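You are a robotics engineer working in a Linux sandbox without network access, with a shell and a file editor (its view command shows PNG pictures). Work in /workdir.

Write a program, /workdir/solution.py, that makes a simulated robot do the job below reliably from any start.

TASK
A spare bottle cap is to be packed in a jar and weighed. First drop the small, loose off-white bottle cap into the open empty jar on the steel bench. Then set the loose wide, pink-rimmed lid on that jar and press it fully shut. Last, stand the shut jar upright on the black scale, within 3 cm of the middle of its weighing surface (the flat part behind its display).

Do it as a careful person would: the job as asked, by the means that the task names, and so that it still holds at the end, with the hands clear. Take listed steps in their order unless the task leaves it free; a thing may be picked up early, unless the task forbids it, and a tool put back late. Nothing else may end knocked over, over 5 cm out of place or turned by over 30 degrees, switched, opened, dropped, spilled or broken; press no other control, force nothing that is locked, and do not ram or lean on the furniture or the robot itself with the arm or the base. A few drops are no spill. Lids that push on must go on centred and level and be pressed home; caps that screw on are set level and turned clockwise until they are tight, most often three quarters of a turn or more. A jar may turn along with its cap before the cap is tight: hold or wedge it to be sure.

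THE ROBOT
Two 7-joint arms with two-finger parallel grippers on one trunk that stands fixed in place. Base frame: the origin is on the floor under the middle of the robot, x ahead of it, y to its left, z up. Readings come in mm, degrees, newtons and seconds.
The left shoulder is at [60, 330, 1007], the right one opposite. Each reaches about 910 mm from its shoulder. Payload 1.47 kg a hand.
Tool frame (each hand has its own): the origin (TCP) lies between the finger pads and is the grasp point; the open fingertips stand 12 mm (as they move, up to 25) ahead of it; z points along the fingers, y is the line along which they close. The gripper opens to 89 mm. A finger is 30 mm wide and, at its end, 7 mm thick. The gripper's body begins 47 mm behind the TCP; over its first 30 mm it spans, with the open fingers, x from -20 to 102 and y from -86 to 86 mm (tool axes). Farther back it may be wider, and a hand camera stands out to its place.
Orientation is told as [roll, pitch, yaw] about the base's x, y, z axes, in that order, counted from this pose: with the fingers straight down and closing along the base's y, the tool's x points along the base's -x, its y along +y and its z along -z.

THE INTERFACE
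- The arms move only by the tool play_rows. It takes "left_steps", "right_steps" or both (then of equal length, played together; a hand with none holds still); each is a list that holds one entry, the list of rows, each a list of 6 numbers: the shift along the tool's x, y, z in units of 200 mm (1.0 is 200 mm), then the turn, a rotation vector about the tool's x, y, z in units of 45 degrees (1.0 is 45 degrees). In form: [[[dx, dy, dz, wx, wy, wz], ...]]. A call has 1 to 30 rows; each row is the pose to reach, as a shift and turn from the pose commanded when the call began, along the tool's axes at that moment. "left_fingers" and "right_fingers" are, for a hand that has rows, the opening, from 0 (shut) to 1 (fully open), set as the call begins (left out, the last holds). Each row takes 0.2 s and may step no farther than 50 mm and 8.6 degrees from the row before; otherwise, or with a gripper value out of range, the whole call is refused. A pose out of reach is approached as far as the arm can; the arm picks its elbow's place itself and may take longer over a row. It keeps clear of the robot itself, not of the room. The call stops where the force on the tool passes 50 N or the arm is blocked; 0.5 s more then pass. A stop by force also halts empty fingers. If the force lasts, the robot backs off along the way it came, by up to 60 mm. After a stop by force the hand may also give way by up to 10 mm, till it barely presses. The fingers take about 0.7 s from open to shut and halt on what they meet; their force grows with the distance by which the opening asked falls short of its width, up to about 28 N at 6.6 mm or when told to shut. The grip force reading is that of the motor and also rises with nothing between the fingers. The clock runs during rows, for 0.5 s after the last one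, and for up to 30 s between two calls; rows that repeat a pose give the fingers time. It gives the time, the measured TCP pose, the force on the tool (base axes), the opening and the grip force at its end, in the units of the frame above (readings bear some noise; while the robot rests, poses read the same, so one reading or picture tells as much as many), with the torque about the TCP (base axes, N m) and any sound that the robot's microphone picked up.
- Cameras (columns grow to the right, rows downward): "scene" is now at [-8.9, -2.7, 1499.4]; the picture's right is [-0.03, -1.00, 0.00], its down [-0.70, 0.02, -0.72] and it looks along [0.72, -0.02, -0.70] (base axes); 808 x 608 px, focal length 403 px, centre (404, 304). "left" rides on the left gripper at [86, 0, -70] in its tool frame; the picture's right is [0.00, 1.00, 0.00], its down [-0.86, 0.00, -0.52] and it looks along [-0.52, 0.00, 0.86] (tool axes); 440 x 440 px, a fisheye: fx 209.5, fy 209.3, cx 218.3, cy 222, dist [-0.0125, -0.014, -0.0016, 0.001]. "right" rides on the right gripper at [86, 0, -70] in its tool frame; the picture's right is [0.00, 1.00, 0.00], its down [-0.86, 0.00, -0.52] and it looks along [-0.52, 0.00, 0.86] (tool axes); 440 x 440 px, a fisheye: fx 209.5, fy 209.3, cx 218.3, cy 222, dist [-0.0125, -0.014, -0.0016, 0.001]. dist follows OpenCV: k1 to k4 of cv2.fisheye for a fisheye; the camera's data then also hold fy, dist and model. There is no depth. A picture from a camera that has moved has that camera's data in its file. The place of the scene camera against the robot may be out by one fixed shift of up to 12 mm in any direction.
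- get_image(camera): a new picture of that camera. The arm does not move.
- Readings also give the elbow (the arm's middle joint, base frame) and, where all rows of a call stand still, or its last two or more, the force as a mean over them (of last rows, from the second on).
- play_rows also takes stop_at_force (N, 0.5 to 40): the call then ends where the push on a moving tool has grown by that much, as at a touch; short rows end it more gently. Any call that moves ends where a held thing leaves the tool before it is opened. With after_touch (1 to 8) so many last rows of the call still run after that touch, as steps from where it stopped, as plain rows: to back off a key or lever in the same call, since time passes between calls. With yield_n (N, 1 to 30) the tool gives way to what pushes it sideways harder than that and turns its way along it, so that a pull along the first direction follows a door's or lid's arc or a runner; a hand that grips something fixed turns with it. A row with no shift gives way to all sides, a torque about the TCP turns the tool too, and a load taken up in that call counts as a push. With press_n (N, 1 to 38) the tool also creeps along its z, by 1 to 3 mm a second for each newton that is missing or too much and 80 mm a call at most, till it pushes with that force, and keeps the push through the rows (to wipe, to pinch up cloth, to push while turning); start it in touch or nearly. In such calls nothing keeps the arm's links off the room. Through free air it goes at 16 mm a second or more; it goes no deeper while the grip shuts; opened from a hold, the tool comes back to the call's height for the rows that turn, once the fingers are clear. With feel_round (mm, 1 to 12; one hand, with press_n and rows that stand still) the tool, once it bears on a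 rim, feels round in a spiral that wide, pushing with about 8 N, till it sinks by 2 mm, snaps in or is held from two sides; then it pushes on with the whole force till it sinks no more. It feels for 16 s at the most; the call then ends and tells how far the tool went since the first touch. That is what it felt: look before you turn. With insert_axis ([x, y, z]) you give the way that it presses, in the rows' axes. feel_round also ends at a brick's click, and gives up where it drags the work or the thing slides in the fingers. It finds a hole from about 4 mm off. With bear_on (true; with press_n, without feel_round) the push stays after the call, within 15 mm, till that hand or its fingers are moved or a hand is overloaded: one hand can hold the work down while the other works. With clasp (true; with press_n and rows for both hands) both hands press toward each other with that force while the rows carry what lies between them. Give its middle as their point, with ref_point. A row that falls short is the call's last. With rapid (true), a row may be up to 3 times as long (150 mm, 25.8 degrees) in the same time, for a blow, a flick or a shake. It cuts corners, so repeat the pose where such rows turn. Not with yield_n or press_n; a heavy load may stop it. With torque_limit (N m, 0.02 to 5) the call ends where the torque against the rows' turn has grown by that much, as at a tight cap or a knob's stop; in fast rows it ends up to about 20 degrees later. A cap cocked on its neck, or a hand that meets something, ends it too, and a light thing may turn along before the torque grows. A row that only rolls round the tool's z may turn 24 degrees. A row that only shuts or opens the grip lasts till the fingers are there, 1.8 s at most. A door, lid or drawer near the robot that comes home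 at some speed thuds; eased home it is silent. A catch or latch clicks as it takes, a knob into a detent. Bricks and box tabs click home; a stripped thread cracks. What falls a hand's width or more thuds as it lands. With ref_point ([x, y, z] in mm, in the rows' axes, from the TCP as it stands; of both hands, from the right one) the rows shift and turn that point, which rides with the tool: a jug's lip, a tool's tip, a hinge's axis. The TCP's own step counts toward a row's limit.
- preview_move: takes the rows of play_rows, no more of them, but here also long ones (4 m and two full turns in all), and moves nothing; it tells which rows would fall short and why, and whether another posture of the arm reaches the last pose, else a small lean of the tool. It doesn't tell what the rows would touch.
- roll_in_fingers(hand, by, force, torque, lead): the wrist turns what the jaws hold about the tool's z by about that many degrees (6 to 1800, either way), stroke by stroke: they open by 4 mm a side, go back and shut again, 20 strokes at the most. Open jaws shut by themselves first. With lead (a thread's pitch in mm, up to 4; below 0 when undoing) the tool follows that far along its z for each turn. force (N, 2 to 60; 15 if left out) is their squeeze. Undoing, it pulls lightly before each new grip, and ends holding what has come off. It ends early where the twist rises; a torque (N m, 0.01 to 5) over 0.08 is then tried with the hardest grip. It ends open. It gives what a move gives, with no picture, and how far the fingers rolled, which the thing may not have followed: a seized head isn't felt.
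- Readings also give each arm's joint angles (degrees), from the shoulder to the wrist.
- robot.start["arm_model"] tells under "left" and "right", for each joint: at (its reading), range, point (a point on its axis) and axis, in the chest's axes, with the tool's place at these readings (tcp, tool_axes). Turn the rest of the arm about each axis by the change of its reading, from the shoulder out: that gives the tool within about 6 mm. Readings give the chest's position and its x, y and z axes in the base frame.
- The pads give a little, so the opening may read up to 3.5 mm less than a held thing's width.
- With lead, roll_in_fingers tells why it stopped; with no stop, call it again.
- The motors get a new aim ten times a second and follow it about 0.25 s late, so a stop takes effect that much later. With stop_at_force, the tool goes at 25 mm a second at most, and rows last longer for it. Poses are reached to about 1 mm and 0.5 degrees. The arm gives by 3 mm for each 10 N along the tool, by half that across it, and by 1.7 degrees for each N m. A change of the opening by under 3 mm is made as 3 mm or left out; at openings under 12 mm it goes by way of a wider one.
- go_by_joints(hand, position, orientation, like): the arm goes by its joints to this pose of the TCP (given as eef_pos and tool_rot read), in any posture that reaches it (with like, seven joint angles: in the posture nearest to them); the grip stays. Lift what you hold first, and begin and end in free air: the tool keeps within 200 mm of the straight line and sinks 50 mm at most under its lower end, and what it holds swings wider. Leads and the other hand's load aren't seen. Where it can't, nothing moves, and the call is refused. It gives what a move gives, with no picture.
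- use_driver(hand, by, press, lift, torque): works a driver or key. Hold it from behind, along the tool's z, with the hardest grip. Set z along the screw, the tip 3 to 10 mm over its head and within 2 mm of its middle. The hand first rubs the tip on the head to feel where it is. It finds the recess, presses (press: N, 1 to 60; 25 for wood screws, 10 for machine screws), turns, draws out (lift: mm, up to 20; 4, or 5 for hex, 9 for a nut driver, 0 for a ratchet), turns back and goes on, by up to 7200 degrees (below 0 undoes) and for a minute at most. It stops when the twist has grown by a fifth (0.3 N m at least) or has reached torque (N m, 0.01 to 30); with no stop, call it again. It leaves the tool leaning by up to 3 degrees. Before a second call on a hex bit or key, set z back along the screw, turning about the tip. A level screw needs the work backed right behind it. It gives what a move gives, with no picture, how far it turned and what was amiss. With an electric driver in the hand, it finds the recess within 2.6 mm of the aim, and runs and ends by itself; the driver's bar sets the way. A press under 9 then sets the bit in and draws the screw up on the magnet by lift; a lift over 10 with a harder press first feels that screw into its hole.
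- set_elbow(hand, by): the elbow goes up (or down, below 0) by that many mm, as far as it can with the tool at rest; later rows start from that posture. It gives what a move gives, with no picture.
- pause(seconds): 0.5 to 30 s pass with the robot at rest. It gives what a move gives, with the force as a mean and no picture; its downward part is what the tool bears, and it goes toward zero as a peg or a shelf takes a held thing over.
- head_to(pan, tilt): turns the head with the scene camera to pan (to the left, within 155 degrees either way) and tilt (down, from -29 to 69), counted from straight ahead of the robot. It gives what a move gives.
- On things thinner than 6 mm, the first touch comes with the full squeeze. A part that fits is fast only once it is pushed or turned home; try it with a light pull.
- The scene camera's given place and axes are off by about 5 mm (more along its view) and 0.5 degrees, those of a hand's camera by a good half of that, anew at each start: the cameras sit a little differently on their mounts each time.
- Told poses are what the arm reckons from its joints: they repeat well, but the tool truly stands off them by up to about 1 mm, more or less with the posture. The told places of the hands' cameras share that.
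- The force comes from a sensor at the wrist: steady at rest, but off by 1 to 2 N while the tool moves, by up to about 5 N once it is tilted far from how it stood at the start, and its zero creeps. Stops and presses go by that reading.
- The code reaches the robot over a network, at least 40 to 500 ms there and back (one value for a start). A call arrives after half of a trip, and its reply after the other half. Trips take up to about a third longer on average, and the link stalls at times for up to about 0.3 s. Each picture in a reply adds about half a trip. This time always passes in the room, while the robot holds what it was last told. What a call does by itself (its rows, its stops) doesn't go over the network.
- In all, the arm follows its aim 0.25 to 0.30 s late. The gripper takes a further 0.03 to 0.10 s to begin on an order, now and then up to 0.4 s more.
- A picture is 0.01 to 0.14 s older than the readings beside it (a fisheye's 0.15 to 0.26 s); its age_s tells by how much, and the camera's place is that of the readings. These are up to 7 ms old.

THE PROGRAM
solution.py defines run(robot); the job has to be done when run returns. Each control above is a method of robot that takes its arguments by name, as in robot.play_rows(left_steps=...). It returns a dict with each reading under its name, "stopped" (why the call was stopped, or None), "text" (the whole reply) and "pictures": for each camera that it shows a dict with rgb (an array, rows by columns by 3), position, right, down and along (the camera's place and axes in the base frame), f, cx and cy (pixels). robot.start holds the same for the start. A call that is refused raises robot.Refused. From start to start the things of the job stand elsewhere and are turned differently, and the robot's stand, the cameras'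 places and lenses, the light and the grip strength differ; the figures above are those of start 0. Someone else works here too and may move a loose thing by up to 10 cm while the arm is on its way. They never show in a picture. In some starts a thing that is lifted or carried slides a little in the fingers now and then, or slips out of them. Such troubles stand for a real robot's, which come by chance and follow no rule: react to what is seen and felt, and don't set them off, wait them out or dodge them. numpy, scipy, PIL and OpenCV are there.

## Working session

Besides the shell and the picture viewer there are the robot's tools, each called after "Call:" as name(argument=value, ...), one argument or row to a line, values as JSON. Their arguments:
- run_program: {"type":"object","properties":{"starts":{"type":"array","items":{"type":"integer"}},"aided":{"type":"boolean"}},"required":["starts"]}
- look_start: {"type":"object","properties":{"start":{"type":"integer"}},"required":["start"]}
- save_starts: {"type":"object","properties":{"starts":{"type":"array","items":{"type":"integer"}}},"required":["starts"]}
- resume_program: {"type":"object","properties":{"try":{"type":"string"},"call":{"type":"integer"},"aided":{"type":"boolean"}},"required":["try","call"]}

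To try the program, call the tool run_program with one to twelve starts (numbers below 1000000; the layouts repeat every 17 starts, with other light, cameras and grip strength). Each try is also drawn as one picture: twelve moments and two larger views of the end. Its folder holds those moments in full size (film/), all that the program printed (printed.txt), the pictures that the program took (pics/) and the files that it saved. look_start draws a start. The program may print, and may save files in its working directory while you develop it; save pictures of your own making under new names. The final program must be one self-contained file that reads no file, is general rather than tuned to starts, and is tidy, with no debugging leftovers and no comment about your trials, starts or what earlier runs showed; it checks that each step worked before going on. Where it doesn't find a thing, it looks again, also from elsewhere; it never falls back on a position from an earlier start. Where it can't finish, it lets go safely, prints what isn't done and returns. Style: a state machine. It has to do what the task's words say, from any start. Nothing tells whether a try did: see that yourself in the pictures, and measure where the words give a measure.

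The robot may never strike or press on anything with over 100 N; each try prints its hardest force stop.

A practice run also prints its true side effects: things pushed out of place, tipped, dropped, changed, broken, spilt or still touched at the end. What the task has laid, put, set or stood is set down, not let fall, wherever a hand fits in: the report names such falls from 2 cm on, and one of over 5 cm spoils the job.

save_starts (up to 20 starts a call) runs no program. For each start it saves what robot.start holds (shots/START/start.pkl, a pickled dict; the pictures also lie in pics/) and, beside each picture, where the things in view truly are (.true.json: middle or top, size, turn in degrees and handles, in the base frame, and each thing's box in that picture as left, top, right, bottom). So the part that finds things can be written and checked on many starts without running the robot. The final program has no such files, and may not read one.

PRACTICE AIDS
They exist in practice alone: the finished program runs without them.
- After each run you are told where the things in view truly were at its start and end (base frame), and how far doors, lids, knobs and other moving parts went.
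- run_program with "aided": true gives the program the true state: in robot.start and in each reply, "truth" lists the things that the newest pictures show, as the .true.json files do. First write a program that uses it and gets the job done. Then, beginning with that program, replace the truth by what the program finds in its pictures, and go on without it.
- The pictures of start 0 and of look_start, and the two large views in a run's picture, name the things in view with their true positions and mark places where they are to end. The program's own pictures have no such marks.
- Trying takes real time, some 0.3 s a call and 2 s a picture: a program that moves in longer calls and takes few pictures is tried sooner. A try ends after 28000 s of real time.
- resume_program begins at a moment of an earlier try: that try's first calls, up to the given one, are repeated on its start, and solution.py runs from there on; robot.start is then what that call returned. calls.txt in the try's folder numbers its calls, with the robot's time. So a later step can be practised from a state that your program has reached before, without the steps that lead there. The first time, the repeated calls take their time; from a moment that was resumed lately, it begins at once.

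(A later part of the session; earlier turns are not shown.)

```bash
cd /workdir; cat dev/rec.py dev/build.sh dev/summ.py dev/vt.py dev/show.py; wc runs/011_start*/log.txt
```

```text
# ---- practice wrapper: logging
import pickle as _pk, sys as _sys, builtins as _bi, traceback as _tb
TRUTH={}; _LOG=open('log.txt','w')
def print(*a):
    _LOG.write('## '+' '.join(str(x) for x in a)+'\n'); _LOG.flush()
def _note(*a):
    _LOG.write('   '+' '.join(str(x) for x in a)+'\n'); _LOG.flush()
np.set_printoptions(suppress=True,precision=1,linewidth=200)
class _Spy:
    def __init__(s,r): s._r=r; s.start=r.start; s.Refused=r.Refused; s.n=0; s.last=r.start; s._t(r.start)
    def _t(s,rep):
        for t in rep.get('truth') or []:
            if t['name']=='lid' and t['size'][0]<60: continue
            TRUTH[t['name']]=t
    def __getattr__(s,name):
        f=getattr(s._r,name)
        def call(**kw):
            stack=[]; fr=_sys._getframe(1)
            while fr and fr.f_code.co_name!='run':
                stack.append(fr.f_code.co_name); fr=fr.f_back
            tag='/'.join([x for x in stack[::-1] if x not in ('play','follow','view')][:5])
            s.n+=1
            try: rep=f(**kw)
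            except s.Refused as e:
                _LOG.write(f"{s.n} {tag} REFUSED {e}\n"); raise
            s._t(rep)
            if name=='get_image':
                c=kw['camera']; tr={t['name'] if t['name']!='lid' or t['size'][0]>60 else 'mlid':t for t in rep.get('truth') or []}
                rd={k:v for k,v in s.last.items() if k.startswith(c+'_') or k=='clock'}
                arm=[a for a in _JOB.arms if a.hand==c]
                _pk.dump(dict(n=s.n,tag=tag,cam=c,pic=rep['pictures'][c],truth=tr,alltruth=dict(TRUTH),read=rd,mount=arm[0].mount if arm else None),open('rec.pkl','ab'))
                _LOG.write(f"{s.n} {tag} PIC {c} "+' '.join(f"{k[-3:]}{tr[k]['centre']}t{tr[k].get('tilt')}" for k in ('aloe gel cap','lid','used cream jar','kitchen scale') if k in tr).replace('.0','')+'\n')
            else:
                s.last=rep
                h='left' if 'left_steps' in kw or kw.get('hand')=='left' else 'right'
                _LOG.write(f"{s.n} {tag} t{rep['clock']} {h[0]} {rep[h+'_eef_pos']} {rep[h+'_tool_rot']} F{rep[h+'_force']} g{rep[h+'_finger_gap']} {'STOP '+rep['stopped'][27:120] if rep['stopped'] else ''} {rep.get('heard') or ''}\n")
            _LOG.flush()
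            return rep
        return call
def _wrap(cls,name,show):
    f=getattr(cls,name) if cls else globals()[name]
    def g(*a,**k):
        r=f(*a,**k); show(r,*a); return r
    setattr(cls,name,g) if cls else globals().__setitem__(name,g)
_SC=[]
_wrap(None,'find_round',lambda r,v,n,*a:_SC.append(f"{n[0]}{r[0]:.2f}"))
def _obs(r,b,v,names,*a):
    _note('saw',' '.join(f"{n}{b.things[n].xy}"+(f"h{b.things[n].foot-b.height:.1f}"+(f"t{b.label[0].tilt():.1f}" if b.label else '~') if n=='lid' else '') for n in sorted(r)),'missed',sorted(set(names)-r),' '.join(_SC)); _SC.clear()
_wrap(Bench,'observe',_obs)
_wrap(Arm,'watch_load',lambda r,a,v:_note('load',a.load.foot,'lean',round(float(a.load.lean),1),'foot',a.foot(),'tilt',None if r is None else round(r.tilt(),1)))
_wrap(None,'fit_mount',lambda r,st:_note('mount',r[0],round(r[1],2),[len(x[1]) for x in st]))
_wrap(Job,'tap',lambda r,j,xy,yaw:print('tap',None if r is None else r-at(j.bench.things['jar'].xy,j.bench.height)))
def run(robot):
    global _JOB
    spy=_Spy(robot); _JOB=Job(spy)
    try: _JOB.run()
    except Exception: print('CRASH',_tb.format_exc()[-900:])
    print('t',spy.last['clock'],'calls',spy.n)
#!/bin/bash
# build.sh final | rec
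cd /workdir
cat dev/p1_head.py dev/p2_vision.py dev/p3_motion.py dev/p4_job.py > dev/final.py
if [ "$1" = final ]; then cp dev/final.py solution.py; else cat dev/final.py dev/rec.py $2 > solution.py; fi
python3 -m py_compile solution.py && wc -l solution.py
import sys,glob,re,pickle,numpy as np
def recs(d):
    out=[]
    try:
        with open(d+'/rec.pkl','rb') as f:
            while True: out.append(pickle.load(f))
    except (EOFError,FileNotFoundError): pass
    return out
if __name__=='__main__':
    for d in sorted(glob.glob(f'/workdir/runs/{sys.argv[1]}_start*'),key=lambda x:int(x.split('start')[1])):
        L=open(d+'/log.txt').read().split('\n')
        print(d.split('/')[-1],' | '.join(re.sub(r'(\.\d)\d+',r'\1',l[3:]) for l in L if l.startswith('##'))[:int(sys.argv[2]) if len(sys.argv)>2 else 700])
import sys,glob,pickle,time
sys.path.insert(0,'/workdir/dev')
from summ import recs
from mont import mont
exec(open('/workdir/dev/p1_head.py').read()); exec(open('/workdir/dev/p2_vision.py').read()); exec(open('/workdir/dev/p3_motion.py').read())
class FakeRobot: pass
def armof(r):
    if r['cam']=='scene': return None
    f=FakeRobot(); f.start=r['read']; return Arm(f,r['cam'])
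def tagof(r):
    t=r['tag'].split('/'); return t[-2] if len(t)>1 else t[0]
def allrecs(globs=('009_start0','010*')):
    for d in sorted(sum([glob.glob('/workdir/runs/'+g) for g in globs],[])):
        for r in recs(d):
            r['start']=d.split('/')[-1]; r['t']=tagof(r); yield r
def view(r,bench=880.): return View(r['pic'],armof(r))
def rect(v,xy,h,half,step,ch=None):
    t=np.arange(-half,half+step/2,step); g=np.stack(np.meshgrid(t,t,indexing='ij'),-1)[::-1,::-1]+xy[:2]
    if ch: return v.sample(ch,g,880+h)
    c,r=v.pixels(np.concatenate([g,np.full(g.shape[:2]+(1,),880+h)],-1))
    return cv2.remap(cv2.cvtColor(v.lens['rgb'],cv2.COLOR_RGB2BGR),c.astype('f4'),r.astype('f4'),cv2.INTER_CUBIC)
def norm(im):
    im=im.astype('f4'); return np.clip(im*230/np.percentile(im,99.5),0,255).astype('u1')

def load(globs=('009_start0','010*')):
    R=list(allrecs(globs)); first={}
    for r in R:
        first.setdefault(r['start'],{})
        for k,t in r['alltruth'].items(): first[r['start']].setdefault(k,t)
    for r in R: r['T']={k:np.array(t.get('centre') or t['top']) for k,t in {**first[r['start']],**r['alltruth']}.items()}
    return R
np.set_printoptions(suppress=True,precision=1,linewidth=200)
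import sys,cv2,numpy as np
sys.path.insert(0,'/workdir/dev')
from summ import recs
from mont import mont
d=sys.argv[1]; R=recs('/workdir/runs/'+d)
pats=sys.argv[2].split(',')
ims=[]
for r in R:
    t=r['tag']
    if any(p in t.split('/') for p in pats) or pats==['hand'] and r['cam']!='scene':
        im=cv2.cvtColor(r['pic']['rgb'],cv2.COLOR_RGB2BGR).copy()
        cv2.putText(im,f"{r['n']} "+t.split('/')[-2 if len(t.split('/'))>1 else -1],(4,430),0,0.6,(0,255,255),1)
        ims.append(im)
mont(ims,int(sys.argv[3]),'/workdir/pics/show.png',float(sys.argv[4]))
print(len(ims))
   642   9258  64307 runs/011_start0/log.txt
   856  12313  88074 runs/011_start23/log.txt
   806  11398  81905 runs/011_start7/log.txt
  2304  32969 234286 total
```

```bash
cd /workdir; cut -c1-230 runs/011_start0/log.txt | head -230
```

```text
1 survey/overviews/leave/park/move t2.1 r [329.8, -399.6, 1200.5] [0.1, 0.1, -40.0] F[0.5, 0.2, 0.2] g88.8  
2 survey/overviews/leave/park t4.5 r [330.5, -400.2, 1200.1] [0.1, 0.1, -40.1] F[0.2, 0.1, 0.1] g88.8  
3 survey/overviews/leave/park t6.6 l [329.6, 400.0, 1200.3] [-0.2, -0.1, 39.8] F[0.2, 0.1, 0.0] g88.8  
4 survey/overviews t7.8 r [330.3, -400.2, 1200.2] [0.1, 0.1, -40.1] F[0.1, 0.2, 0.2] g88.8  
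5 survey/overviews PIC scene cap[570, -252, 889]t0 jar[547, -4, 905]t0
   saw cap[ 580.  -251.5] jar[554.5  -3. ] lid[ 589. -149.]h0.0~ scale[655. 151.] missed [] l0.86 j0.55 c0.95
6 fetch_cap/take_arm/enter/move t11.9 r [419.1, -251.1, 1139.1] [-0.3, 0.2, -17.8] F[0.1, 0.2, -0.2] g88.8  
7 fetch_cap/take_arm/calibrate/look_from/go t15.4 r [563.7, -148.7, 994.8] [-0.2, 0.1, -1.2] F[0.3, 0.1, 0.1] g88.8  
8 fetch_cap/take_arm/calibrate/look_from/look PIC right cap[570, -252, 889]t0 lid[580, -152, 885]t0 jar[547, -4, 905]t0 ale[648, 148, 889]t0
   saw jar[544.8  -0.8] lid[ 577.2 -150. ]h0.7t0.1 missed ['cap'] l0.87 l0.09 j0.49 c0.44
9 fetch_cap/take_arm/calibrate/find/look PIC right cap[570, -252, 889]t0 lid[580, -152, 885]t0 jar[547, -4, 905]t0 ale[648, 148, 889]t0
   saw jar[544.6  -1. ] lid[ 577.1 -150. ]h0.6t0.5 missed ['cap'] l0.87 l0.09 j0.53 c0.44
10 fetch_cap/take_arm/calibrate/look_from/go t18.0 r [575.4, -220.1, 955.5] [0.2, -0.3, -0.7] F[0.4, 0.4, 0.0] g88.8  
11 fetch_cap/take_arm/calibrate/look_from/look PIC right cap[570, -252, 889]t0 lid[580, -152, 885]t0 jar[547, -4, 905]t0 ale[648, 148, 889]t0
   saw cap[ 566.5 -252. ] lid[ 577.  -150.2]h0.8t0.3 missed ['jar'] l0.89 l0.10 j0.11 c0.93
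12 fetch_cap/take_arm/calibrate/look_from/go t20.2 r [576.5, -149.8, 925.5] [0.0, -0.2, -0.7] F[0.1, 0.3, 0.0] g88.8  
13 fetch_cap/take_arm/calibrate/look_from/look PIC right cap[570, -252, 889]t0 lid[580, -152, 885]t0 jar[547, -4, 905]t0 ale[648, 148, 889]t0
   saw lid[ 577.6 -150.5]h0.5t0.1 missed ['cap', 'jar'] l0.88 l0.10 j0.38 c0.50
14 fetch_cap/take_arm/calibrate/look_from/go t23.6 r [577.5, -150.2, 935.4] [-0.1, -0.3, -65.6] F[0.2, 0.3, 0.1] g88.8  
15 fetch_cap/take_arm/calibrate/look_from/look PIC right cap[570, -252, 889]t0 lid[580, -152, 885]t0 jar[547, -4, 905]t0 ale[648, 148, 889]t0
   saw lid[ 579.6 -149.4]h0.3t0.1 missed ['cap', 'jar'] l0.86 l0.16 j0.20 c0.55
16 fetch_cap/take_arm/calibrate/look_from/go t26.0 r [599.9, -87.6, 965.6] [-0.1, 0.1, -40.9] F[0.3, 0.1, -0.2] g88.8  
17 fetch_cap/take_arm/calibrate/look_from/look PIC right cap[570, -252, 889]t0 lid[580, -152, 885]t0 jar[547, -4, 905]t0 ale[648, 148, 889]t0
   saw lid[ 578.7 -149.8]h-0.0t0.5 missed ['cap', 'jar'] l0.86 l0.16 j0.25 c0.55
   mount [-0.4  0.7  1.9 -0.2 -0.3  0.1] 0.19 [5]
18 fetch_cap/take_arm/calibrate/look_from/go t28.6 r [553.9, -149.8, 994.4] [0.2, 0.0, -0.9] F[0.3, 0.5, 0.0] g88.8  
19 fetch_cap/take_arm/calibrate/look_from/look PIC right cap[570, -252, 889]t0 lid[580, -152, 885]t0 jar[547, -4, 905]t0 ale[648, 148, 889]t0
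   saw jar[546.7  -3.8] lid[ 579.4 -151.3]h-0.6t0.3 missed ['cap'] l0.86 l0.09 j0.45 c0.65
20 fetch_cap/hover_over/go t32.3 r [565.8, -246.8, 994.9] [-0.1, -14.8, -76.3] F[-0.1, 0.8, 0.1] g58.0  
21 fetch_cap/hover_over/find/look PIC right cap[570, -252, 889]t0 lid[580, -152, 885]t0 jar[547, -4, 905]t0 ale[648, 148, 889]t0
   saw cap[ 568.5 -252.5] lid[ 579.9 -152.2]h-1.1t0.9 missed ['jar'] l0.89 l0.09 j0.13 c0.79
22 fetch_cap/hover_over/go t34.1 r [567.1, -246.4, 943.6] [0.1, -15.0, -76.3] F[0.0, 0.4, 0.1] g58.0  
23 fetch_cap/hover_over/find/look PIC right cap[570, -252, 889]t0 lid[580, -152, 885]t0 jar[547, -4, 905]t0 ale[648, 148, 889]t0
   saw lid[ 580.3 -152.3]h-1.6t0.3 missed ['cap', 'jar'] l0.91 l0.13 j0.10 c0.52
24 fetch_cap/hover_over/find/look_from/go t37.4 r [509.8, -240.1, 1030.0] [-0.2, -0.2, -11.2] F[0.4, 0.4, 0.0] g88.8  
25 fetch_cap/hover_over/find/look_from/look PIC right cap[570, -252, 889]t0 lid[580, -152, 885]t0 jar[547, -4, 905]t0 ale[648, 148, 889]t0
   saw cap[ 569. -252.] jar[546.9  -3.3] lid[ 580.8 -151.3]h-1.6~ missed [] l0.81 l0.10 j0.44 c0.97
26 fetch_cap/hover_over/go t40.9 r [568.0, -246.8, 993.7] [0.1, -15.1, -76.2] F[-0.2, 0.1, -0.2] g58.0  
27 fetch_cap/hover_over/find/look PIC right cap[570, -252, 889]t0 lid[580, -152, 885]t0 jar[547, -4, 905]t0 ale[648, 148, 889]t0
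   saw cap[ 569.5 -253.5] lid[ 580.1 -152.2]h-0.7t0.5 missed ['jar'] l0.89 l0.09 j0.12 c0.78
28 fetch_cap/hover_over/go t42.7 r [567.7, -248.6, 943.5] [-0.2, -15.0, -76.6] F[-0.3, 0.4, 0.0] g58.0  
29 fetch_cap/hover_over/find/look PIC right cap[570, -252, 889]t0 lid[580, -152, 885]t0 jar[547, -4, 905]t0 ale[648, 148, 889]t0
   saw lid[ 580.  -151.9]h-2.0t0.5 missed ['cap', 'jar'] l0.90 l0.14 j0.11 c0.53
30 fetch_cap/hover_over/find/look_from/go t46.0 r [510.5, -240.8, 1029.7] [-0.1, 0.0, -11.5] F[0.6, 0.0, -0.1] g88.8  
31 fetch_cap/hover_over/find/look_from/look PIC right cap[570, -252, 889]t0 lid[580, -152, 885]t0 jar[547, -4, 905]t0 ale[648, 148, 889]t0
   saw cap[ 569. -252.] jar[547.6  -3.4] lid[ 581.5 -151.4]h-2.0~ missed [] l0.81 l0.09 j0.44 c0.97
32 fetch_cap/hover_over/go t49.4 r [567.7, -246.1, 994.8] [-0.1, -15.1, -76.2] F[-0.1, 0.6, -0.2] g58.0  
33 fetch_cap/hover_over/find/look PIC right cap[570, -252, 889]t0 lid[580, -152, 885]t0 jar[547, -4, 905]t0 ale[648, 148, 889]t0
   saw cap[ 569. -253.] lid[ 579.9 -152.3]h-1.1t0.7 missed ['jar'] l0.89 l0.09 j0.11 c0.78
34 fetch_cap/hover_over/go t51.2 r [567.8, -247.6, 943.0] [-0.1, -15.1, -76.1] F[0.0, 0.3, -0.1] g58.0  
35 fetch_cap/hover_over/find/look PIC right cap[570, -252, 889]t0 lid[580, -152, 885]t0 jar[547, -4, 905]t0 ale[648, 148, 889]t0
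   saw lid[ 580.2 -152.2]h-1.3t0.4 missed ['cap', 'jar'] l0.91 l0.14 j0.09 c0.53
36 fetch_cap/hover_over/find/look_from/go t54.7 r [510.0, -241.1, 1029.9] [0.1, 0.0, -11.4] F[0.6, 0.0, -0.1] g88.8  
37 fetch_cap/hover_over/find/look_from/look PIC right cap[570, -252, 889]t0 lid[580, -152, 885]t0 jar[547, -4, 905]t0 ale[648, 148, 889]t0
   saw cap[ 568.5 -252. ] jar[546.9  -2.9] lid[ 578.9 -152.4]h0.8t0.3 missed [] l0.80 l0.09 j0.43 c0.97
38 fetch_cap/hover_over/go t58.1 r [566.8, -246.6, 994.5] [0.0, -14.7, -76.4] F[0.0, 0.4, -0.2] g58.0  
39 fetch_cap/hover_over/find/look PIC right cap[570, -252, 889]t0 lid[580, -152, 885]t0 jar[547, -4, 905]t0 ale[648, 148, 889]t0
   saw cap[ 570.  -252.5] lid[ 580.1 -152.3]h-1.1t0.8 missed ['jar'] l0.88 l0.09 j0.12 c0.80
## FETCH_CAP: the cap does not stay in one place
40 recover/let_go/set_gap t59.6 r [566.8, -247.3, 994.7] [0.0, -14.9, -76.4] F[-0.2, 0.3, -0.2] g74.0  
41 recover/let_go/rise/move t60.8 r [566.7, -247.2, 999.0] [0.0, -14.9, -76.4] F[0.1, 0.1, -0.3] g74.0  
42 recover/let_go/set_gap t61.9 r [566.8, -247.2, 999.0] [0.0, -14.9, -76.4] F[-0.1, 0.1, -0.3] g88.8  
43 recover/look PIC right cap[570, -252, 889]t0 lid[580, -152, 885]t0 jar[547, -4, 905]t0 ale[648, 148, 889]t0
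   saw cap[ 569.5 -253. ] lid[ 580.2 -152.4]h-1.3t0.6 missed ['jar'] l0.89 l0.09 j0.12 c0.89
44 survey/overviews/leave/go t65.8 r [419.9, -247.2, 1139.9] [0.0, -0.1, -16.9] F[0.0, 0.4, -0.2] g88.8  
45 survey/overviews/leave/park/move t67.8 r [329.4, -399.5, 1200.1] [0.1, -0.2, -40.1] F[0.1, 0.5, 0.3] g88.8  
46 survey/overviews/leave/park t68.7 r [329.9, -399.9, 1199.9] [0.1, -0.2, -40.0] F[0.4, 0.2, 0.2] g88.8  
47 survey/overviews t69.9 r [329.9, -399.8, 1199.9] [0.1, -0.2, -40.0] F[0.5, 0.2, 0.2] g88.8  
48 survey/overviews PIC scene cap[570, -252, 889]t0 jar[547, -4, 905]t0
   saw cap[ 570.5 -252.5] jar[544.9  -3.9] lid[ 580.7 -150.4]h-1.3~ scale[645.4 149.2] missed [] l0.86 j0.55 c0.95
49 fetch_cap/take_arm/enter/move t73.0 r [419.5, -251.9, 1139.9] [0.0, 0.1, -18.0] F[0.6, 0.1, 0.1] g88.8  
50 fetch_cap/hover_over/go t76.5 r [568.5, -247.0, 993.5] [-0.1, -15.0, -76.3] F[0.0, 0.3, -0.2] g58.0  
51 fetch_cap/hover_over/find/look PIC right cap[570, -252, 889]t0 lid[580, -152, 885]t0 jar[547, -4, 905]t0 ale[648, 148, 889]t0
   saw cap[ 568.5 -253. ] lid[ 579.9 -152.2]h-1.0t0.6 missed ['jar'] l0.89 l0.09 j0.11 c0.80
52 fetch_cap/hover_over/go t78.3 r [566.5, -247.8, 942.7] [-0.1, -15.1, -76.2] F[0.0, 0.4, -0.1] g58.0  
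53 fetch_cap/hover_over/find/look PIC right cap[570, -252, 889]t0 lid[580, -152, 885]t0 jar[547, -4, 905]t0 ale[648, 148, 889]t0
   saw lid[ 580.3 -152. ]h-1.5t0.2 missed ['cap', 'jar'] l0.91 l0.16 j0.10 c0.53
54 fetch_cap/hover_over/find/look_from/go t81.6 r [509.5, -241.2, 1030.6] [0.1, 0.2, -11.2] F[0.2, 0.2, 0.3] g88.8  
55 fetch_cap/hover_over/find/look_from/look PIC right cap[570, -252, 889]t0 lid[580, -152, 885]t0 jar[547, -4, 905]t0 ale[648, 148, 889]t0
   saw cap[ 569. -252.] jar[547.1  -2. ] lid[ 580.8 -151.5]h-1.5~ missed [] l0.80 l0.10 j0.43 c0.95
56 fetch_cap/hover_over/go t85.1 r [567.7, -246.2, 993.8] [0.1, -15.2, -76.3] F[0.1, 0.4, 0.1] g58.0  
57 fetch_cap/hover_over/find/look PIC right cap[570, -252, 889]t0 lid[580, -152, 885]t0 jar[547, -4, 905]t0 ale[648, 148, 889]t0
   saw cap[ 569. -253.] lid[ 580.2 -152.5]h-1.5t0.4 missed ['jar'] l0.89 l0.10 j0.11 c0.81
58 fetch_cap/hover_over/go t86.9 r [567.5, -247.6, 943.4] [-0.1, -14.7, -76.3] F[0.3, 0.6, 0.0] g58.0  
59 fetch_cap/hover_over/find/look PIC right cap[570, -252, 889]t0 lid[580, -152, 885]t0 jar[547, -4, 905]t0 ale[648, 148, 889]t0
   saw lid[ 580.2 -152.1]h-1.6t0.3 missed ['cap', 'jar'] l0.91 l0.14 j0.09 c0.63
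60 fetch_cap/hover_over/find/look_from/go t90.2 r [510.1, -241.2, 1030.5] [-0.2, -0.1, -11.6] F[0.5, 0.0, 0.1] g88.8  
61 fetch_cap/hover_over/find/look_from/look PIC right cap[570, -252, 889]t0 lid[580, -152, 885]t0 jar[547, -4, 905]t0 ale[648, 148, 889]t0
   saw cap[ 569.5 -252. ] jar[547.4  -2.6] lid[ 580.7 -151.6]h-1.6~ missed [] l0.81 l0.10 j0.43 c0.93
62 fetch_cap/hover_over/go t93.7 r [568.4, -246.2, 994.3] [-0.3, -14.9, -76.3] F[-0.1, 0.5, 0.2] g58.0  
63 fetch_cap/hover_over/find/look PIC right cap[570, -252, 889]t0 lid[580, -152, 885]t0 jar[547, -4, 905]t0 ale[648, 148, 889]t0
   saw cap[ 569.5 -253. ] lid[ 579.8 -152.4]h-1.2t0.5 missed ['jar'] l0.89 l0.09 j0.10 c0.77
64 fetch_cap/hover_over/go t95.4 r [567.8, -247.3, 943.1] [0.0, -15.1, -76.4] F[0.2, 0.5, -0.1] g58.0  
65 fetch_cap/hover_over/find/look PIC right cap[570, -252, 889]t0 lid[580, -152, 885]t0 jar[547, -4, 905]t0 ale[648, 148, 889]t0
   saw cap[ 569.  -251.5] lid[ 580.1 -152.2]h-1.8t0.1 missed ['jar'] l0.91 l0.15 j0.09 c0.69
66 fetch_cap/descend/move t96.9 r [567.9, -247.3, 943.4] [0.0, -15.0, -76.4] F[0.2, 0.5, 0.1] g58.0  
67 fetch_cap/descend/lower t99.0 r [568.0, -246.5, 917.6] [-0.1, -15.0, -76.4] F[0.0, 0.8, 0.2] g58.0  
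68 fetch_cap/lift/grip/set_gap t100.9 r [568.0, -246.5, 917.8] [0.0, -15.0, -76.4] F[-0.1, 0.8, 0.4] g28.8  
69 fetch_cap/lift/rise/move t102.1 r [567.8, -247.0, 927.8] [0.0, -15.0, -76.4] F[0.4, 0.4, -0.3] g28.8  
70 fetch_cap/lift/look PIC right cap[570, -252, 899]t0 lid[580, -152, 885]t0 jar[547, -4, 905]t0 ale[648, 148, 889]t0
   saw lid[ 580.3 -151.8]h-1.5t0.2 missed ['jar'] l0.91 l0.14 j0.10
71 drop_cap/sight_jar/carry/go t106.1 r [563.2, -75.6, 978.8] [0.1, -15.1, 15.6] F[0.8, 0.2, 0.2] g28.8  
72 drop_cap/sight_jar/look PIC right cap[569, -74, 950]t0 lid[580, -152, 885]t0 jar[547, -4, 905]t0 ale[648, 148, 889]t0
   saw jar[546.3  -3.2] lid[ 579.3 -151. ]h-0.8t0.3 missed [] l0.85 l0.10 j0.57
73 drop_cap/carry/go t108.2 r [541.3, -4.4, 978.7] [0.1, -15.1, 16.0] F[0.6, -0.2, 0.3] g28.8  
74 drop_cap/look PIC right cap[547, -3, 950]t1 lid[580, -152, 885]t0 jar[547, -4, 905]t0 ale[648, 148, 889]t0
   saw lid[ 579.4 -151.1]h-1.2t0.6 missed ['jar'] l0.78 l0.09 j0.15
75 drop_cap/lower t111.3 r [541.3, -4.5, 960.1] [0.1, -15.1, 16.0] F[0.7, 0.1, 0.4] g28.8  
76 drop_cap/set_gap t112.5 r [541.3, -4.5, 960.2] [0.1, -15.1, 16.0] F[0.9, 0.0, 0.4] g44.0  
77 drop_cap/rise/move t113.8 r [541.5, -4.5, 985.4] [0.1, -15.1, 16.0] F[0.9, -0.1, 0.1] g44.0  
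78 check_cap/hover_over/go t115.5 r [546.0, -3.3, 1017.2] [0.1, 0.2, 16.0] F[0.3, 0.1, 0.3] g44.0  
79 check_cap/hover_over/find/look PIC right cap[549, -4, 893]t0 lid[580, -152, 885]t0 jar[547, -4, 905]t0 ale[648, 148, 889]t0
   saw cap[440.3 -35.2] jar[546.3  -3.1] lid[ 579.7 -151.5]h-1.5t1.0 missed [] l0.80 l0.08 j0.61 c0.74
80 check_cap/hover_over/go t117.3 r [546.3, -3.3, 966.1] [0.1, 0.2, 16.0] F[0.5, 0.4, 0.2] g44.0  
81 check_cap/hover_over/find/look PIC right cap[549, -4, 893]t0 lid[580, -152, 885]t0 jar[547, -4, 905]t0 ale[648, 148, 889]t0
   saw cap[449.3 -34.7] jar[546.1  -3.2] lid[ 579.3 -151.3]h-0.9t0.7 missed [] l0.79 l0.09 j0.66 c0.72
82 check_cap/move t119.5 r [546.0, -3.1, 965.2] [0.1, 0.2, 16.0] F[0.5, 0.5, 0.1] g0.0  
83 check_cap/set_gap t120.4 r [546.0, -3.1, 965.2] [0.1, 0.2, 16.0] F[0.5, 0.5, 0.2] g0.0  
84 check_cap/lower t124.9 r [546.4, -3.3, 932.1] [0.1, 0.2, 16.0] F[0.5, 0.2, 0.8] g0.0 STOP nd): the force on the tool changed by as much as was asked; the commanded pose now lies on th 
85 check_cap/rise/move t126.4 r [546.3, -2.8, 973.5] [0.1, 0.2, 16.1] F[0.4, 0.4, 0.1] g0.0  
86 fetch_lid/hover_over/go t128.6 r [578.8, -152.2, 965.9] [0.0, -0.3, 1.0] F[0.4, 0.2, 0.2] g88.8  
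87 fetch_lid/hover_over/find/look PIC right cap[549, -4, 893]t0 lid[580, -152, 885]t0 jar[547, -4, 905]t0 ale[648, 148, 889]t0
   saw jar[546.5  -3.3] lid[ 579.3 -151.1]h-0.1t0.3 missed [] l0.89 l0.07 j0.50
88 fetch_lid/hover_over/go t130.3 r [578.4, -151.3, 915.2] [-0.1, -0.1, 1.0] F[0.3, 0.3, 0.6] g88.8  
89 fetch_lid/hover_over/find/look PIC right cap[549, -4, 893]t0 lid[580, -152, 885]t0 jar[547, -4, 905]t0 ale[648, 148, 889]t0
   saw lid[ 579.5 -151.1]h-0.4t0.4 missed ['jar'] l0.89 l0.12 j0.20
90 fetch_lid/move t131.7 r [579.5, -151.1, 915.6] [-0.1, -0.1, 1.0] F[0.2, 0.2, 0.1] g88.8  
91 fetch_lid/lower t135.4 r [579.8, -150.9, 890.8] [0.0, -0.1, 1.0] F[0.2, 0.1, 1.1] g88.8 STOP nd): the force on the tool changed by as much as was asked; the commanded pose now lies on th 
92 fetch_lid/move t136.5 r [579.4, -151.0, 896.8] [-0.1, -0.1, 1.0] F[0.2, 0.3, 0.1] g88.8  
93 fetch_lid/look PIC right cap[549, -4, 893]t0 lid[580, -152, 885]t0 jar[547, -4, 905]t0 ale[648, 148, 889]t0
   saw lid[ 579.6 -151. ]h0.5t0.3 missed ['jar'] l0.89 l0.10 j0.19
   mount [-0.5  0.2  2.7 -0.2 -0.2  0. ] 0.2 [5, 3]
94 fetch_lid/lift/grip/set_gap t138.5 r [579.4, -150.9, 897.0] [-0.1, -0.1, 1.0] F[0.3, 0.1, 0.2] g72.0  
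95 fetch_lid/lift/rise/move t139.7 r [579.1, -150.8, 907.8] [-0.1, -0.1, 1.0] F[0.5, 0.1, 0.1] g72.0  
96 fetch_lid/lift/look PIC right cap[549, -4, 893]t0 lid[579, -151, 895]t0 jar[547, -4, 905]t0 ale[648, 148, 889]t0
   load [ 0.5  0.9 19.2] lean 0.0 foot [ 578.7 -149.9  888.6] tilt 0.2
   saw  missed ['jar'] j0.18
97 seat_lid/sight_jar/carry/go t141.8 r [571.4, -88.9, 957.3] [0.0, -0.1, 15.7] F[0.4, 0.1, 0.2] g72.0  
98 seat_lid/sight_jar/look PIC right cap[549, -4, 893]t0 lid[572, -89, 945]t0 jar[547, -4, 905]t0 ale[648, 148, 889]t0
   load [-0.2  1.1 19. ] lean 0.0 foot [571.3 -87.7 938.3] tilt 0.3
   saw jar[546.2  -3.7] missed [] j0.49
99 seat_lid/carry/go t144.1 r [546.2, -4.4, 957.0] [0.0, -0.1, 15.6] F[0.2, 0.2, 0.0] g72.0  
100 seat_lid PIC right cap[549, -4, 893]t0 lid[546, -4, 945]t0 jar[547, -4, 905]t0 ale[648, 148, 889]t0
   load [ 0.1  1.3 18.8] lean 0.0 foot [545.8  -3.2 938.2] tilt 0.2
101 seat_lid/g/tap/settle/move t145.5 r [546.6, -5.2, 949.6] [0.0, -0.1, 15.6] F[0.2, 0.3, 0.1] g72.0  
102 seat_lid/g/tap/lower t148.1 r [547.4, -5.2, 942.0] [0.0, -0.1, 15.6] F[0.4, 0.5, 1.0] g72.0 STOP nd): the force on the tool changed by as much as was asked; the commanded pose now lies on th 
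103 seat_lid/g/tap PIC right cap[549, -5, 893]t0 lid[547, -5, 929]t0 jar[547, -5, 905]t0 ale[648, 148, 889]t0
   load [ 0.2  1.3 19.2] lean 0.0 foot [546.9  -4.  922.8] tilt 0.2
## tap [ 0.7 -0.3 44.1]
104 seat_lid/set_gap t149.7 r [547.4, -5.2, 941.9] [0.0, -0.1, 15.6] F[0.3, 0.5, 0.4] g88.8  snap
105 seat_lid/rise/move t151.0 r [547.0, -4.9, 966.6] [0.0, -0.2, 15.6] F[0.4, 0.1, -0.1] g88.8  
106 press_lid/hover_over/go t152.3 r [546.3, -4.0, 1009.2] [-0.1, 0.0, 16.1] F[0.6, 0.0, 0.0] g88.8  
107 press_lid/hover_over/find/look PIC right cap[549, -5, 893]t0 lid[547, -5, 929]t0 jar[547, -5, 905]t0 ale[648, 148, 889]t0
   saw lid[546.7  -4. ]h44.5t0.6 scale[649.4 151.2] missed ['jar'] l0.90 l0.12
108 press_lid/hover_over/go t154.1 r [546.4, -4.4, 958.2] [-0.1, 0.1, 16.1] F[0.4, 0.5, 0.4] g88.8  
109 press_lid/hover_over/find/look PIC right cap[549, -5, 893]t0 lid[547, -5, 929]t0 jar[547, -5, 905]t0 ale[648, 148, 889]t0
   saw lid[546.9  -3.9]h44.4t0.2 scale[651.4 147.2] missed ['jar'] l0.90 l0.13
110 press_lid/move t155.8 r [546.4, -3.3, 966.8] [-0.1, 0.0, 16.1] F[0.5, 0.2, 0.1] g88.8  
111 press_lid/set_gap t157.3 r [546.4, -3.4, 966.8] [-0.1, 0.0, 16.1] F[0.6, 0.2, 0.2] g0.0  
112 press_lid/push/move t158.4 r [546.6, -4.4, 962.6] [-0.1, 0.0, 16.1] F[0.2, 0.2, 0.2] g0.0  
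113 press_lid/push/lower t161.0 r [546.5, -4.1, 956.7] [-0.1, 0.0, 16.1] F[0.4, 0.5, 0.9] g0.0 STOP nd): the force on the tool changed by as much as was asked; the commanded pose now lies on th 
114 press_lid/push/move t162.2 r [547.6, -3.3, 962.9] [-0.1, 0.0, 16.1] F[0.2, 0.3, 0.3] g0.0  
115 press_lid/push/lower t165.2 r [547.7, -3.2, 956.8] [-0.1, 0.0, 16.1] F[0.4, -0.1, 1.6] g0.0 STOP nd): the force on the tool changed by as much as was asked; the commanded pose now lies on th 
116 press_lid/push/move t166.4 r [546.2, -4.2, 961.8] [-0.1, 0.0, 16.1] F[0.2, 0.1, -0.4] g0.0  
117 press_lid/push/lower t170.4 r [547.3, -3.8, 956.7] [-0.1, 0.0, 16.1] F[0.1, 0.2, 2.2] g0.0 STOP nd): the force on the tool changed by as much as was asked; the commanded pose now lies on th 
118 press_lid/push/move t171.5 r [545.9, -4.9, 961.5] [-0.1, 0.0, 16.1] F[0.4, 0.3, 0.1] g0.0  
119 press_lid/push/lower t176.6 r [546.9, -3.4, 956.8] [0.2, -0.4, 16.1] F[1.3, 0.3, 2.3] g0.0 STOP nd): the force on the tool changed by as much as was asked; the commanded pose now lies on th 
120 press_lid/push/move t177.7 r [546.0, -4.9, 961.7] [-0.1, 0.3, 16.1] F[0.5, 0.2, -0.1] g0.0  
121 press_lid/push/lower t180.0 r [546.0, -4.8, 956.7] [-0.1, 0.3, 16.1] F[0.7, 0.2, 0.8] g0.0 STOP d): the force on the tool changed by as much as was asked; the commanded pose now lies on the 
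122 press_lid/rise/move t181.3 r [545.9, -4.6, 986.3] [-0.1, 0.3, 16.1] F[0.5, 0.3, 0.3] g0.0  
123 fetch_lid/hover_over/go t182.4 r [546.3, -4.2, 1009.7] [0.2, -0.1, 15.6] F[0.8, 0.4, 0.2] g88.8  
124 fetch_lid/hover_over/find/look PIC right cap[550, -4, 893]t0 lid[548, -4, 929]t0 jar[548, -4, 905]t0 ale[648, 148, 889]t0
   saw lid[547.6  -3. ]h44.3t0.4 scale[649.4 151.2] missed ['jar'] l0.90 l0.12
125 fetch_lid/hover_over/go t184.3 r [547.0, -2.9, 958.3] [0.2, -0.1, 15.6] F[0.3, 0.1, 0.4] g88.8  
126 fetch_lid/hover_over/find/look PIC right cap[550, -4, 893]t0 lid[548, -4, 929]t0 jar[548, -4, 905]t0 ale[648, 148, 889]t0
   saw lid[547.2  -2.7]h44.7t0.2 scale[650.4 147.2] missed ['jar'] l0.90 l0.12
127 fetch_lid/descend/move t185.8 r [547.0, -2.7, 958.6] [0.2, -0.1, 15.6] F[0.4, 0.1, 0.3] g88.8  
128 fetch_lid/descend/lower t187.5 r [547.4, -2.9, 942.0] [0.2, -0.1, 15.6] F[0.6, 0.1, 0.3] g88.8  
129 fetch_lid/lift/grip/set_gap t189.4 r [547.5, -2.9, 942.6] [0.2, -0.2, 15.6] F[0.6, 0.0, 0.4] g72.0  
130 fetch_lid/lift/rise/move t190.5 r [547.5, -2.8, 952.4] [0.2, -0.2, 15.6] F[0.3, 0.1, -0.6] g72.0  
131 fetch_lid/lift/look PIC right cap[549, -3, 903]t0 lid[548, -2, 939]t0 jar[547, -2, 914]t0 ale[648, 148, 889]t0
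   load [-0.1  1.5 20.1] lean 0.0 foot [547.3  -1.2 932.3] tilt 0.4
   saw  missed ['jar'] j0.25
132 seat_lid/sight_jar/carry/go t192.7 r [521.6, 79.7, 957.8] [-0.1, 0.3, 16.2] F[-1.6, -1.8, 0.4] g72.0  
133 seat_lid/sight_jar/look PIC right cap[520, 78, 908]t6 lid[522, 80, 945]t6 jar[519, 79, 920]t6 ale[655, 161, 889]t0
   load [ 0.3  0.9 19.9] lean 5.7 foot [520.9  80.4 937.9] tilt 6.0
   saw  missed ['jar'] j0.20
134 seat_lid/sight_jar/carry/go t195.9 r [568.9, -89.9, 957.9] [-0.1, -5.7, 16.0] F[0.4, 0.4, -0.6] g72.0  
135 seat_lid/sight_jar/look PIC right cap[573, -89, 908]t1 lid[571, -89, 944]t1 jar[570, -89, 920]t1 ale[655, 161, 889]t0
   load [ 0.2  1.6 20.1] lean 5.7 foot [570.2 -87.9 937.9] tilt 0.4
   saw  missed ['jar'] j0.18
136 seat_lid/sight_jar/carry/go t198.9 r [520.2, 78.5, 959.7] [-0.4, -5.4, 16.0] F[-3.0, -4.1, 3.6] g72.0  
137 seat_lid/sight_jar/look PIC right cap[524, 78, 910]t1 lid[522, 79, 947]t1 jar[521, 78, 922]t1 ale[655, 162, 889]t0
   load [ 0.   1.1 19.7] lean 5.7 foot [521.7  80.  940.1] tilt 0.8
   saw  missed ['jar'] j0.23
138 seat_lid/sight_jar/carry/go t202.0 r [569.6, -89.8, 954.2] [0.2, -6.3, 15.8] F[0.6, 0.3, -0.3] g72.0  
139 seat_lid/sight_jar/look PIC right cap[573, -89, 905]t0 lid[571, -89, 941]t0 jar[571, -89, 916]t0 ale[655, 162, 889]t0
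   load [ 0.3  1.6 20. ] lean 5.7 foot [570.9 -87.7 934.3] tilt 0.1
   saw  missed ['jar'] j0.18
140 seat_lid/sight_jar/carry/go t205.0 r [520.5, 79.4, 960.2] [0.0, -5.6, 15.7] F[-2.0, -2.9, 3.1] g72.0  
141 seat_lid/sight_jar/look PIC right cap[524, 80, 911]t1 lid[522, 80, 947]t1 jar[521, 80, 922]t1 ale[656, 162, 889]t0
   load [ 0.3  1.3 20. ] lean 5.7 foot [521.8  81.2 940.3] tilt 0.5
   saw  missed ['jar'] j0.23
142 seat_lid/sight_jar/carry/go t208.1 r [570.1, -90.2, 955.0] [0.3, -5.7, 15.7] F[0.9, 0.0, -0.9] g72.0  
143 seat_lid/sight_jar/look PIC right cap[573, -90, 905]t1 lid[572, -90, 942]t1 jar[571, -90, 917]t1 ale[656, 162, 889]t0
   load [ 0.2  1.3 19.8] lean 5.7 foot [571.4 -88.4 935.3] tilt 0.5
   saw  missed ['jar'] j0.16
## SEAT_LID: the jar was not found near its last place
144 recover/let_go/look PIC right cap[573, -89, 905]t1 lid[571, -89, 942]t1 jar[571, -90, 917]t1 ale[656, 162, 889]t0
   load [ 0.5  1.4 19.6] lean 5.7 foot [571.1 -88.4 935.5] tilt 0.7
   saw  missed ['jar'] j0.16
145 recover/let_go/carry/go t210.6 r [545.4, -4.8, 952.8] [-0.1, -5.6, 16.2] F[0.8, 0.2, -0.4] g72.0  
146 recover/let_go/set_down/lower t213.5 r [545.4, -4.4, 943.2] [-0.2, -5.6, 16.2] F[0.4, 0.0, 0.5] g72.0  
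147 recover/let_go/set_down PIC right cap[549, -4, 894]t1 lid[547, -4, 930]t1 jar[546, -4, 905]t1 ale[656, 162, 889]t0
   load [ 0.4  1.2 19.8] lean 5.7 foot [546.5  -2.9 923.4] tilt 0.8
148 recover/let_go/set_down/lower t214.7 r [545.4, -4.5, 943.2] [-0.1, -5.6, 16.2] F[0.6, 0.1, 0.4] g72.0  
149 recover/let_go/set_down PIC right cap[549, -4, 894]t1 lid[547, -4, 930]t1 jar[546, -4, 905]t1 ale[656, 162, 889]t0
   load [ 0.3  1.3 19.9] lean 5.7 foot [546.6  -2.8 923.4] tilt 0.7
150 recover/let_go/set_down/set_gap t216.0 r [545.0, -4.6, 941.9] [-0.1, -5.6, 16.2] F[0.6, -0.2, 0.1] g88.8  
151 recover/let_go/set_down/rise/move t217.3 r [545.4, -4.3, 967.1] [-0.1, -5.6, 16.2] F[0.5, 0.0, 0.1] g88.8  
152 recover/let_go/rise/move t218.7 r [545.6, -4.3, 988.3] [-0.1, -5.6, 16.2] F[0.6, 0.1, -0.1] g88.8  
153 recover/let_go/set_gap t219.6 r [545.7, -4.5, 988.0] [-0.1, -5.6, 16.1] F[0.7, 0.2, -0.1] g88.8  
154 recover/look PIC right cap[549, -4, 893]t0 lid[547, -4, 929]t0 jar[547, -4, 905]t0 ale[656, 162, 889]t0
   saw lid[546.1  -3. ]h44.2t0.2 scale[656.4 160.2] missed ['jar'] l0.89 l0.12
155 survey/overviews/leave/go t223.3 r [419.3, -4.5, 1140.5] [-0.2, -0.1, 12.2] F[0.5, 0.0, -0.1] g88.8  
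156 survey/overviews/leave/park/move t226.4 r [329.2, -400.0, 1199.6] [0.3, -0.1, -39.9] F[0.7, 0.2, 0.2] g88.8  
157 survey/overviews/leave/park t227.5 r [330.4, -400.1, 1200.0] [0.2, -0.1, -39.9] F[0.7, 0.2, 0.1] g88.8  
158 survey/overviews t228.6 r [330.3, -400.1, 1199.9] [0.2, -0.1, -39.8] F[0.7, 0.1, -0.1] g88.8  
159 survey/overviews PIC scene cap[549, -4, 893]t0 jar[547, -4, 905]t0
   saw lid[545.6  -2. ]h44.2~ scale[654.4 165.2] missed [] l0.84
```

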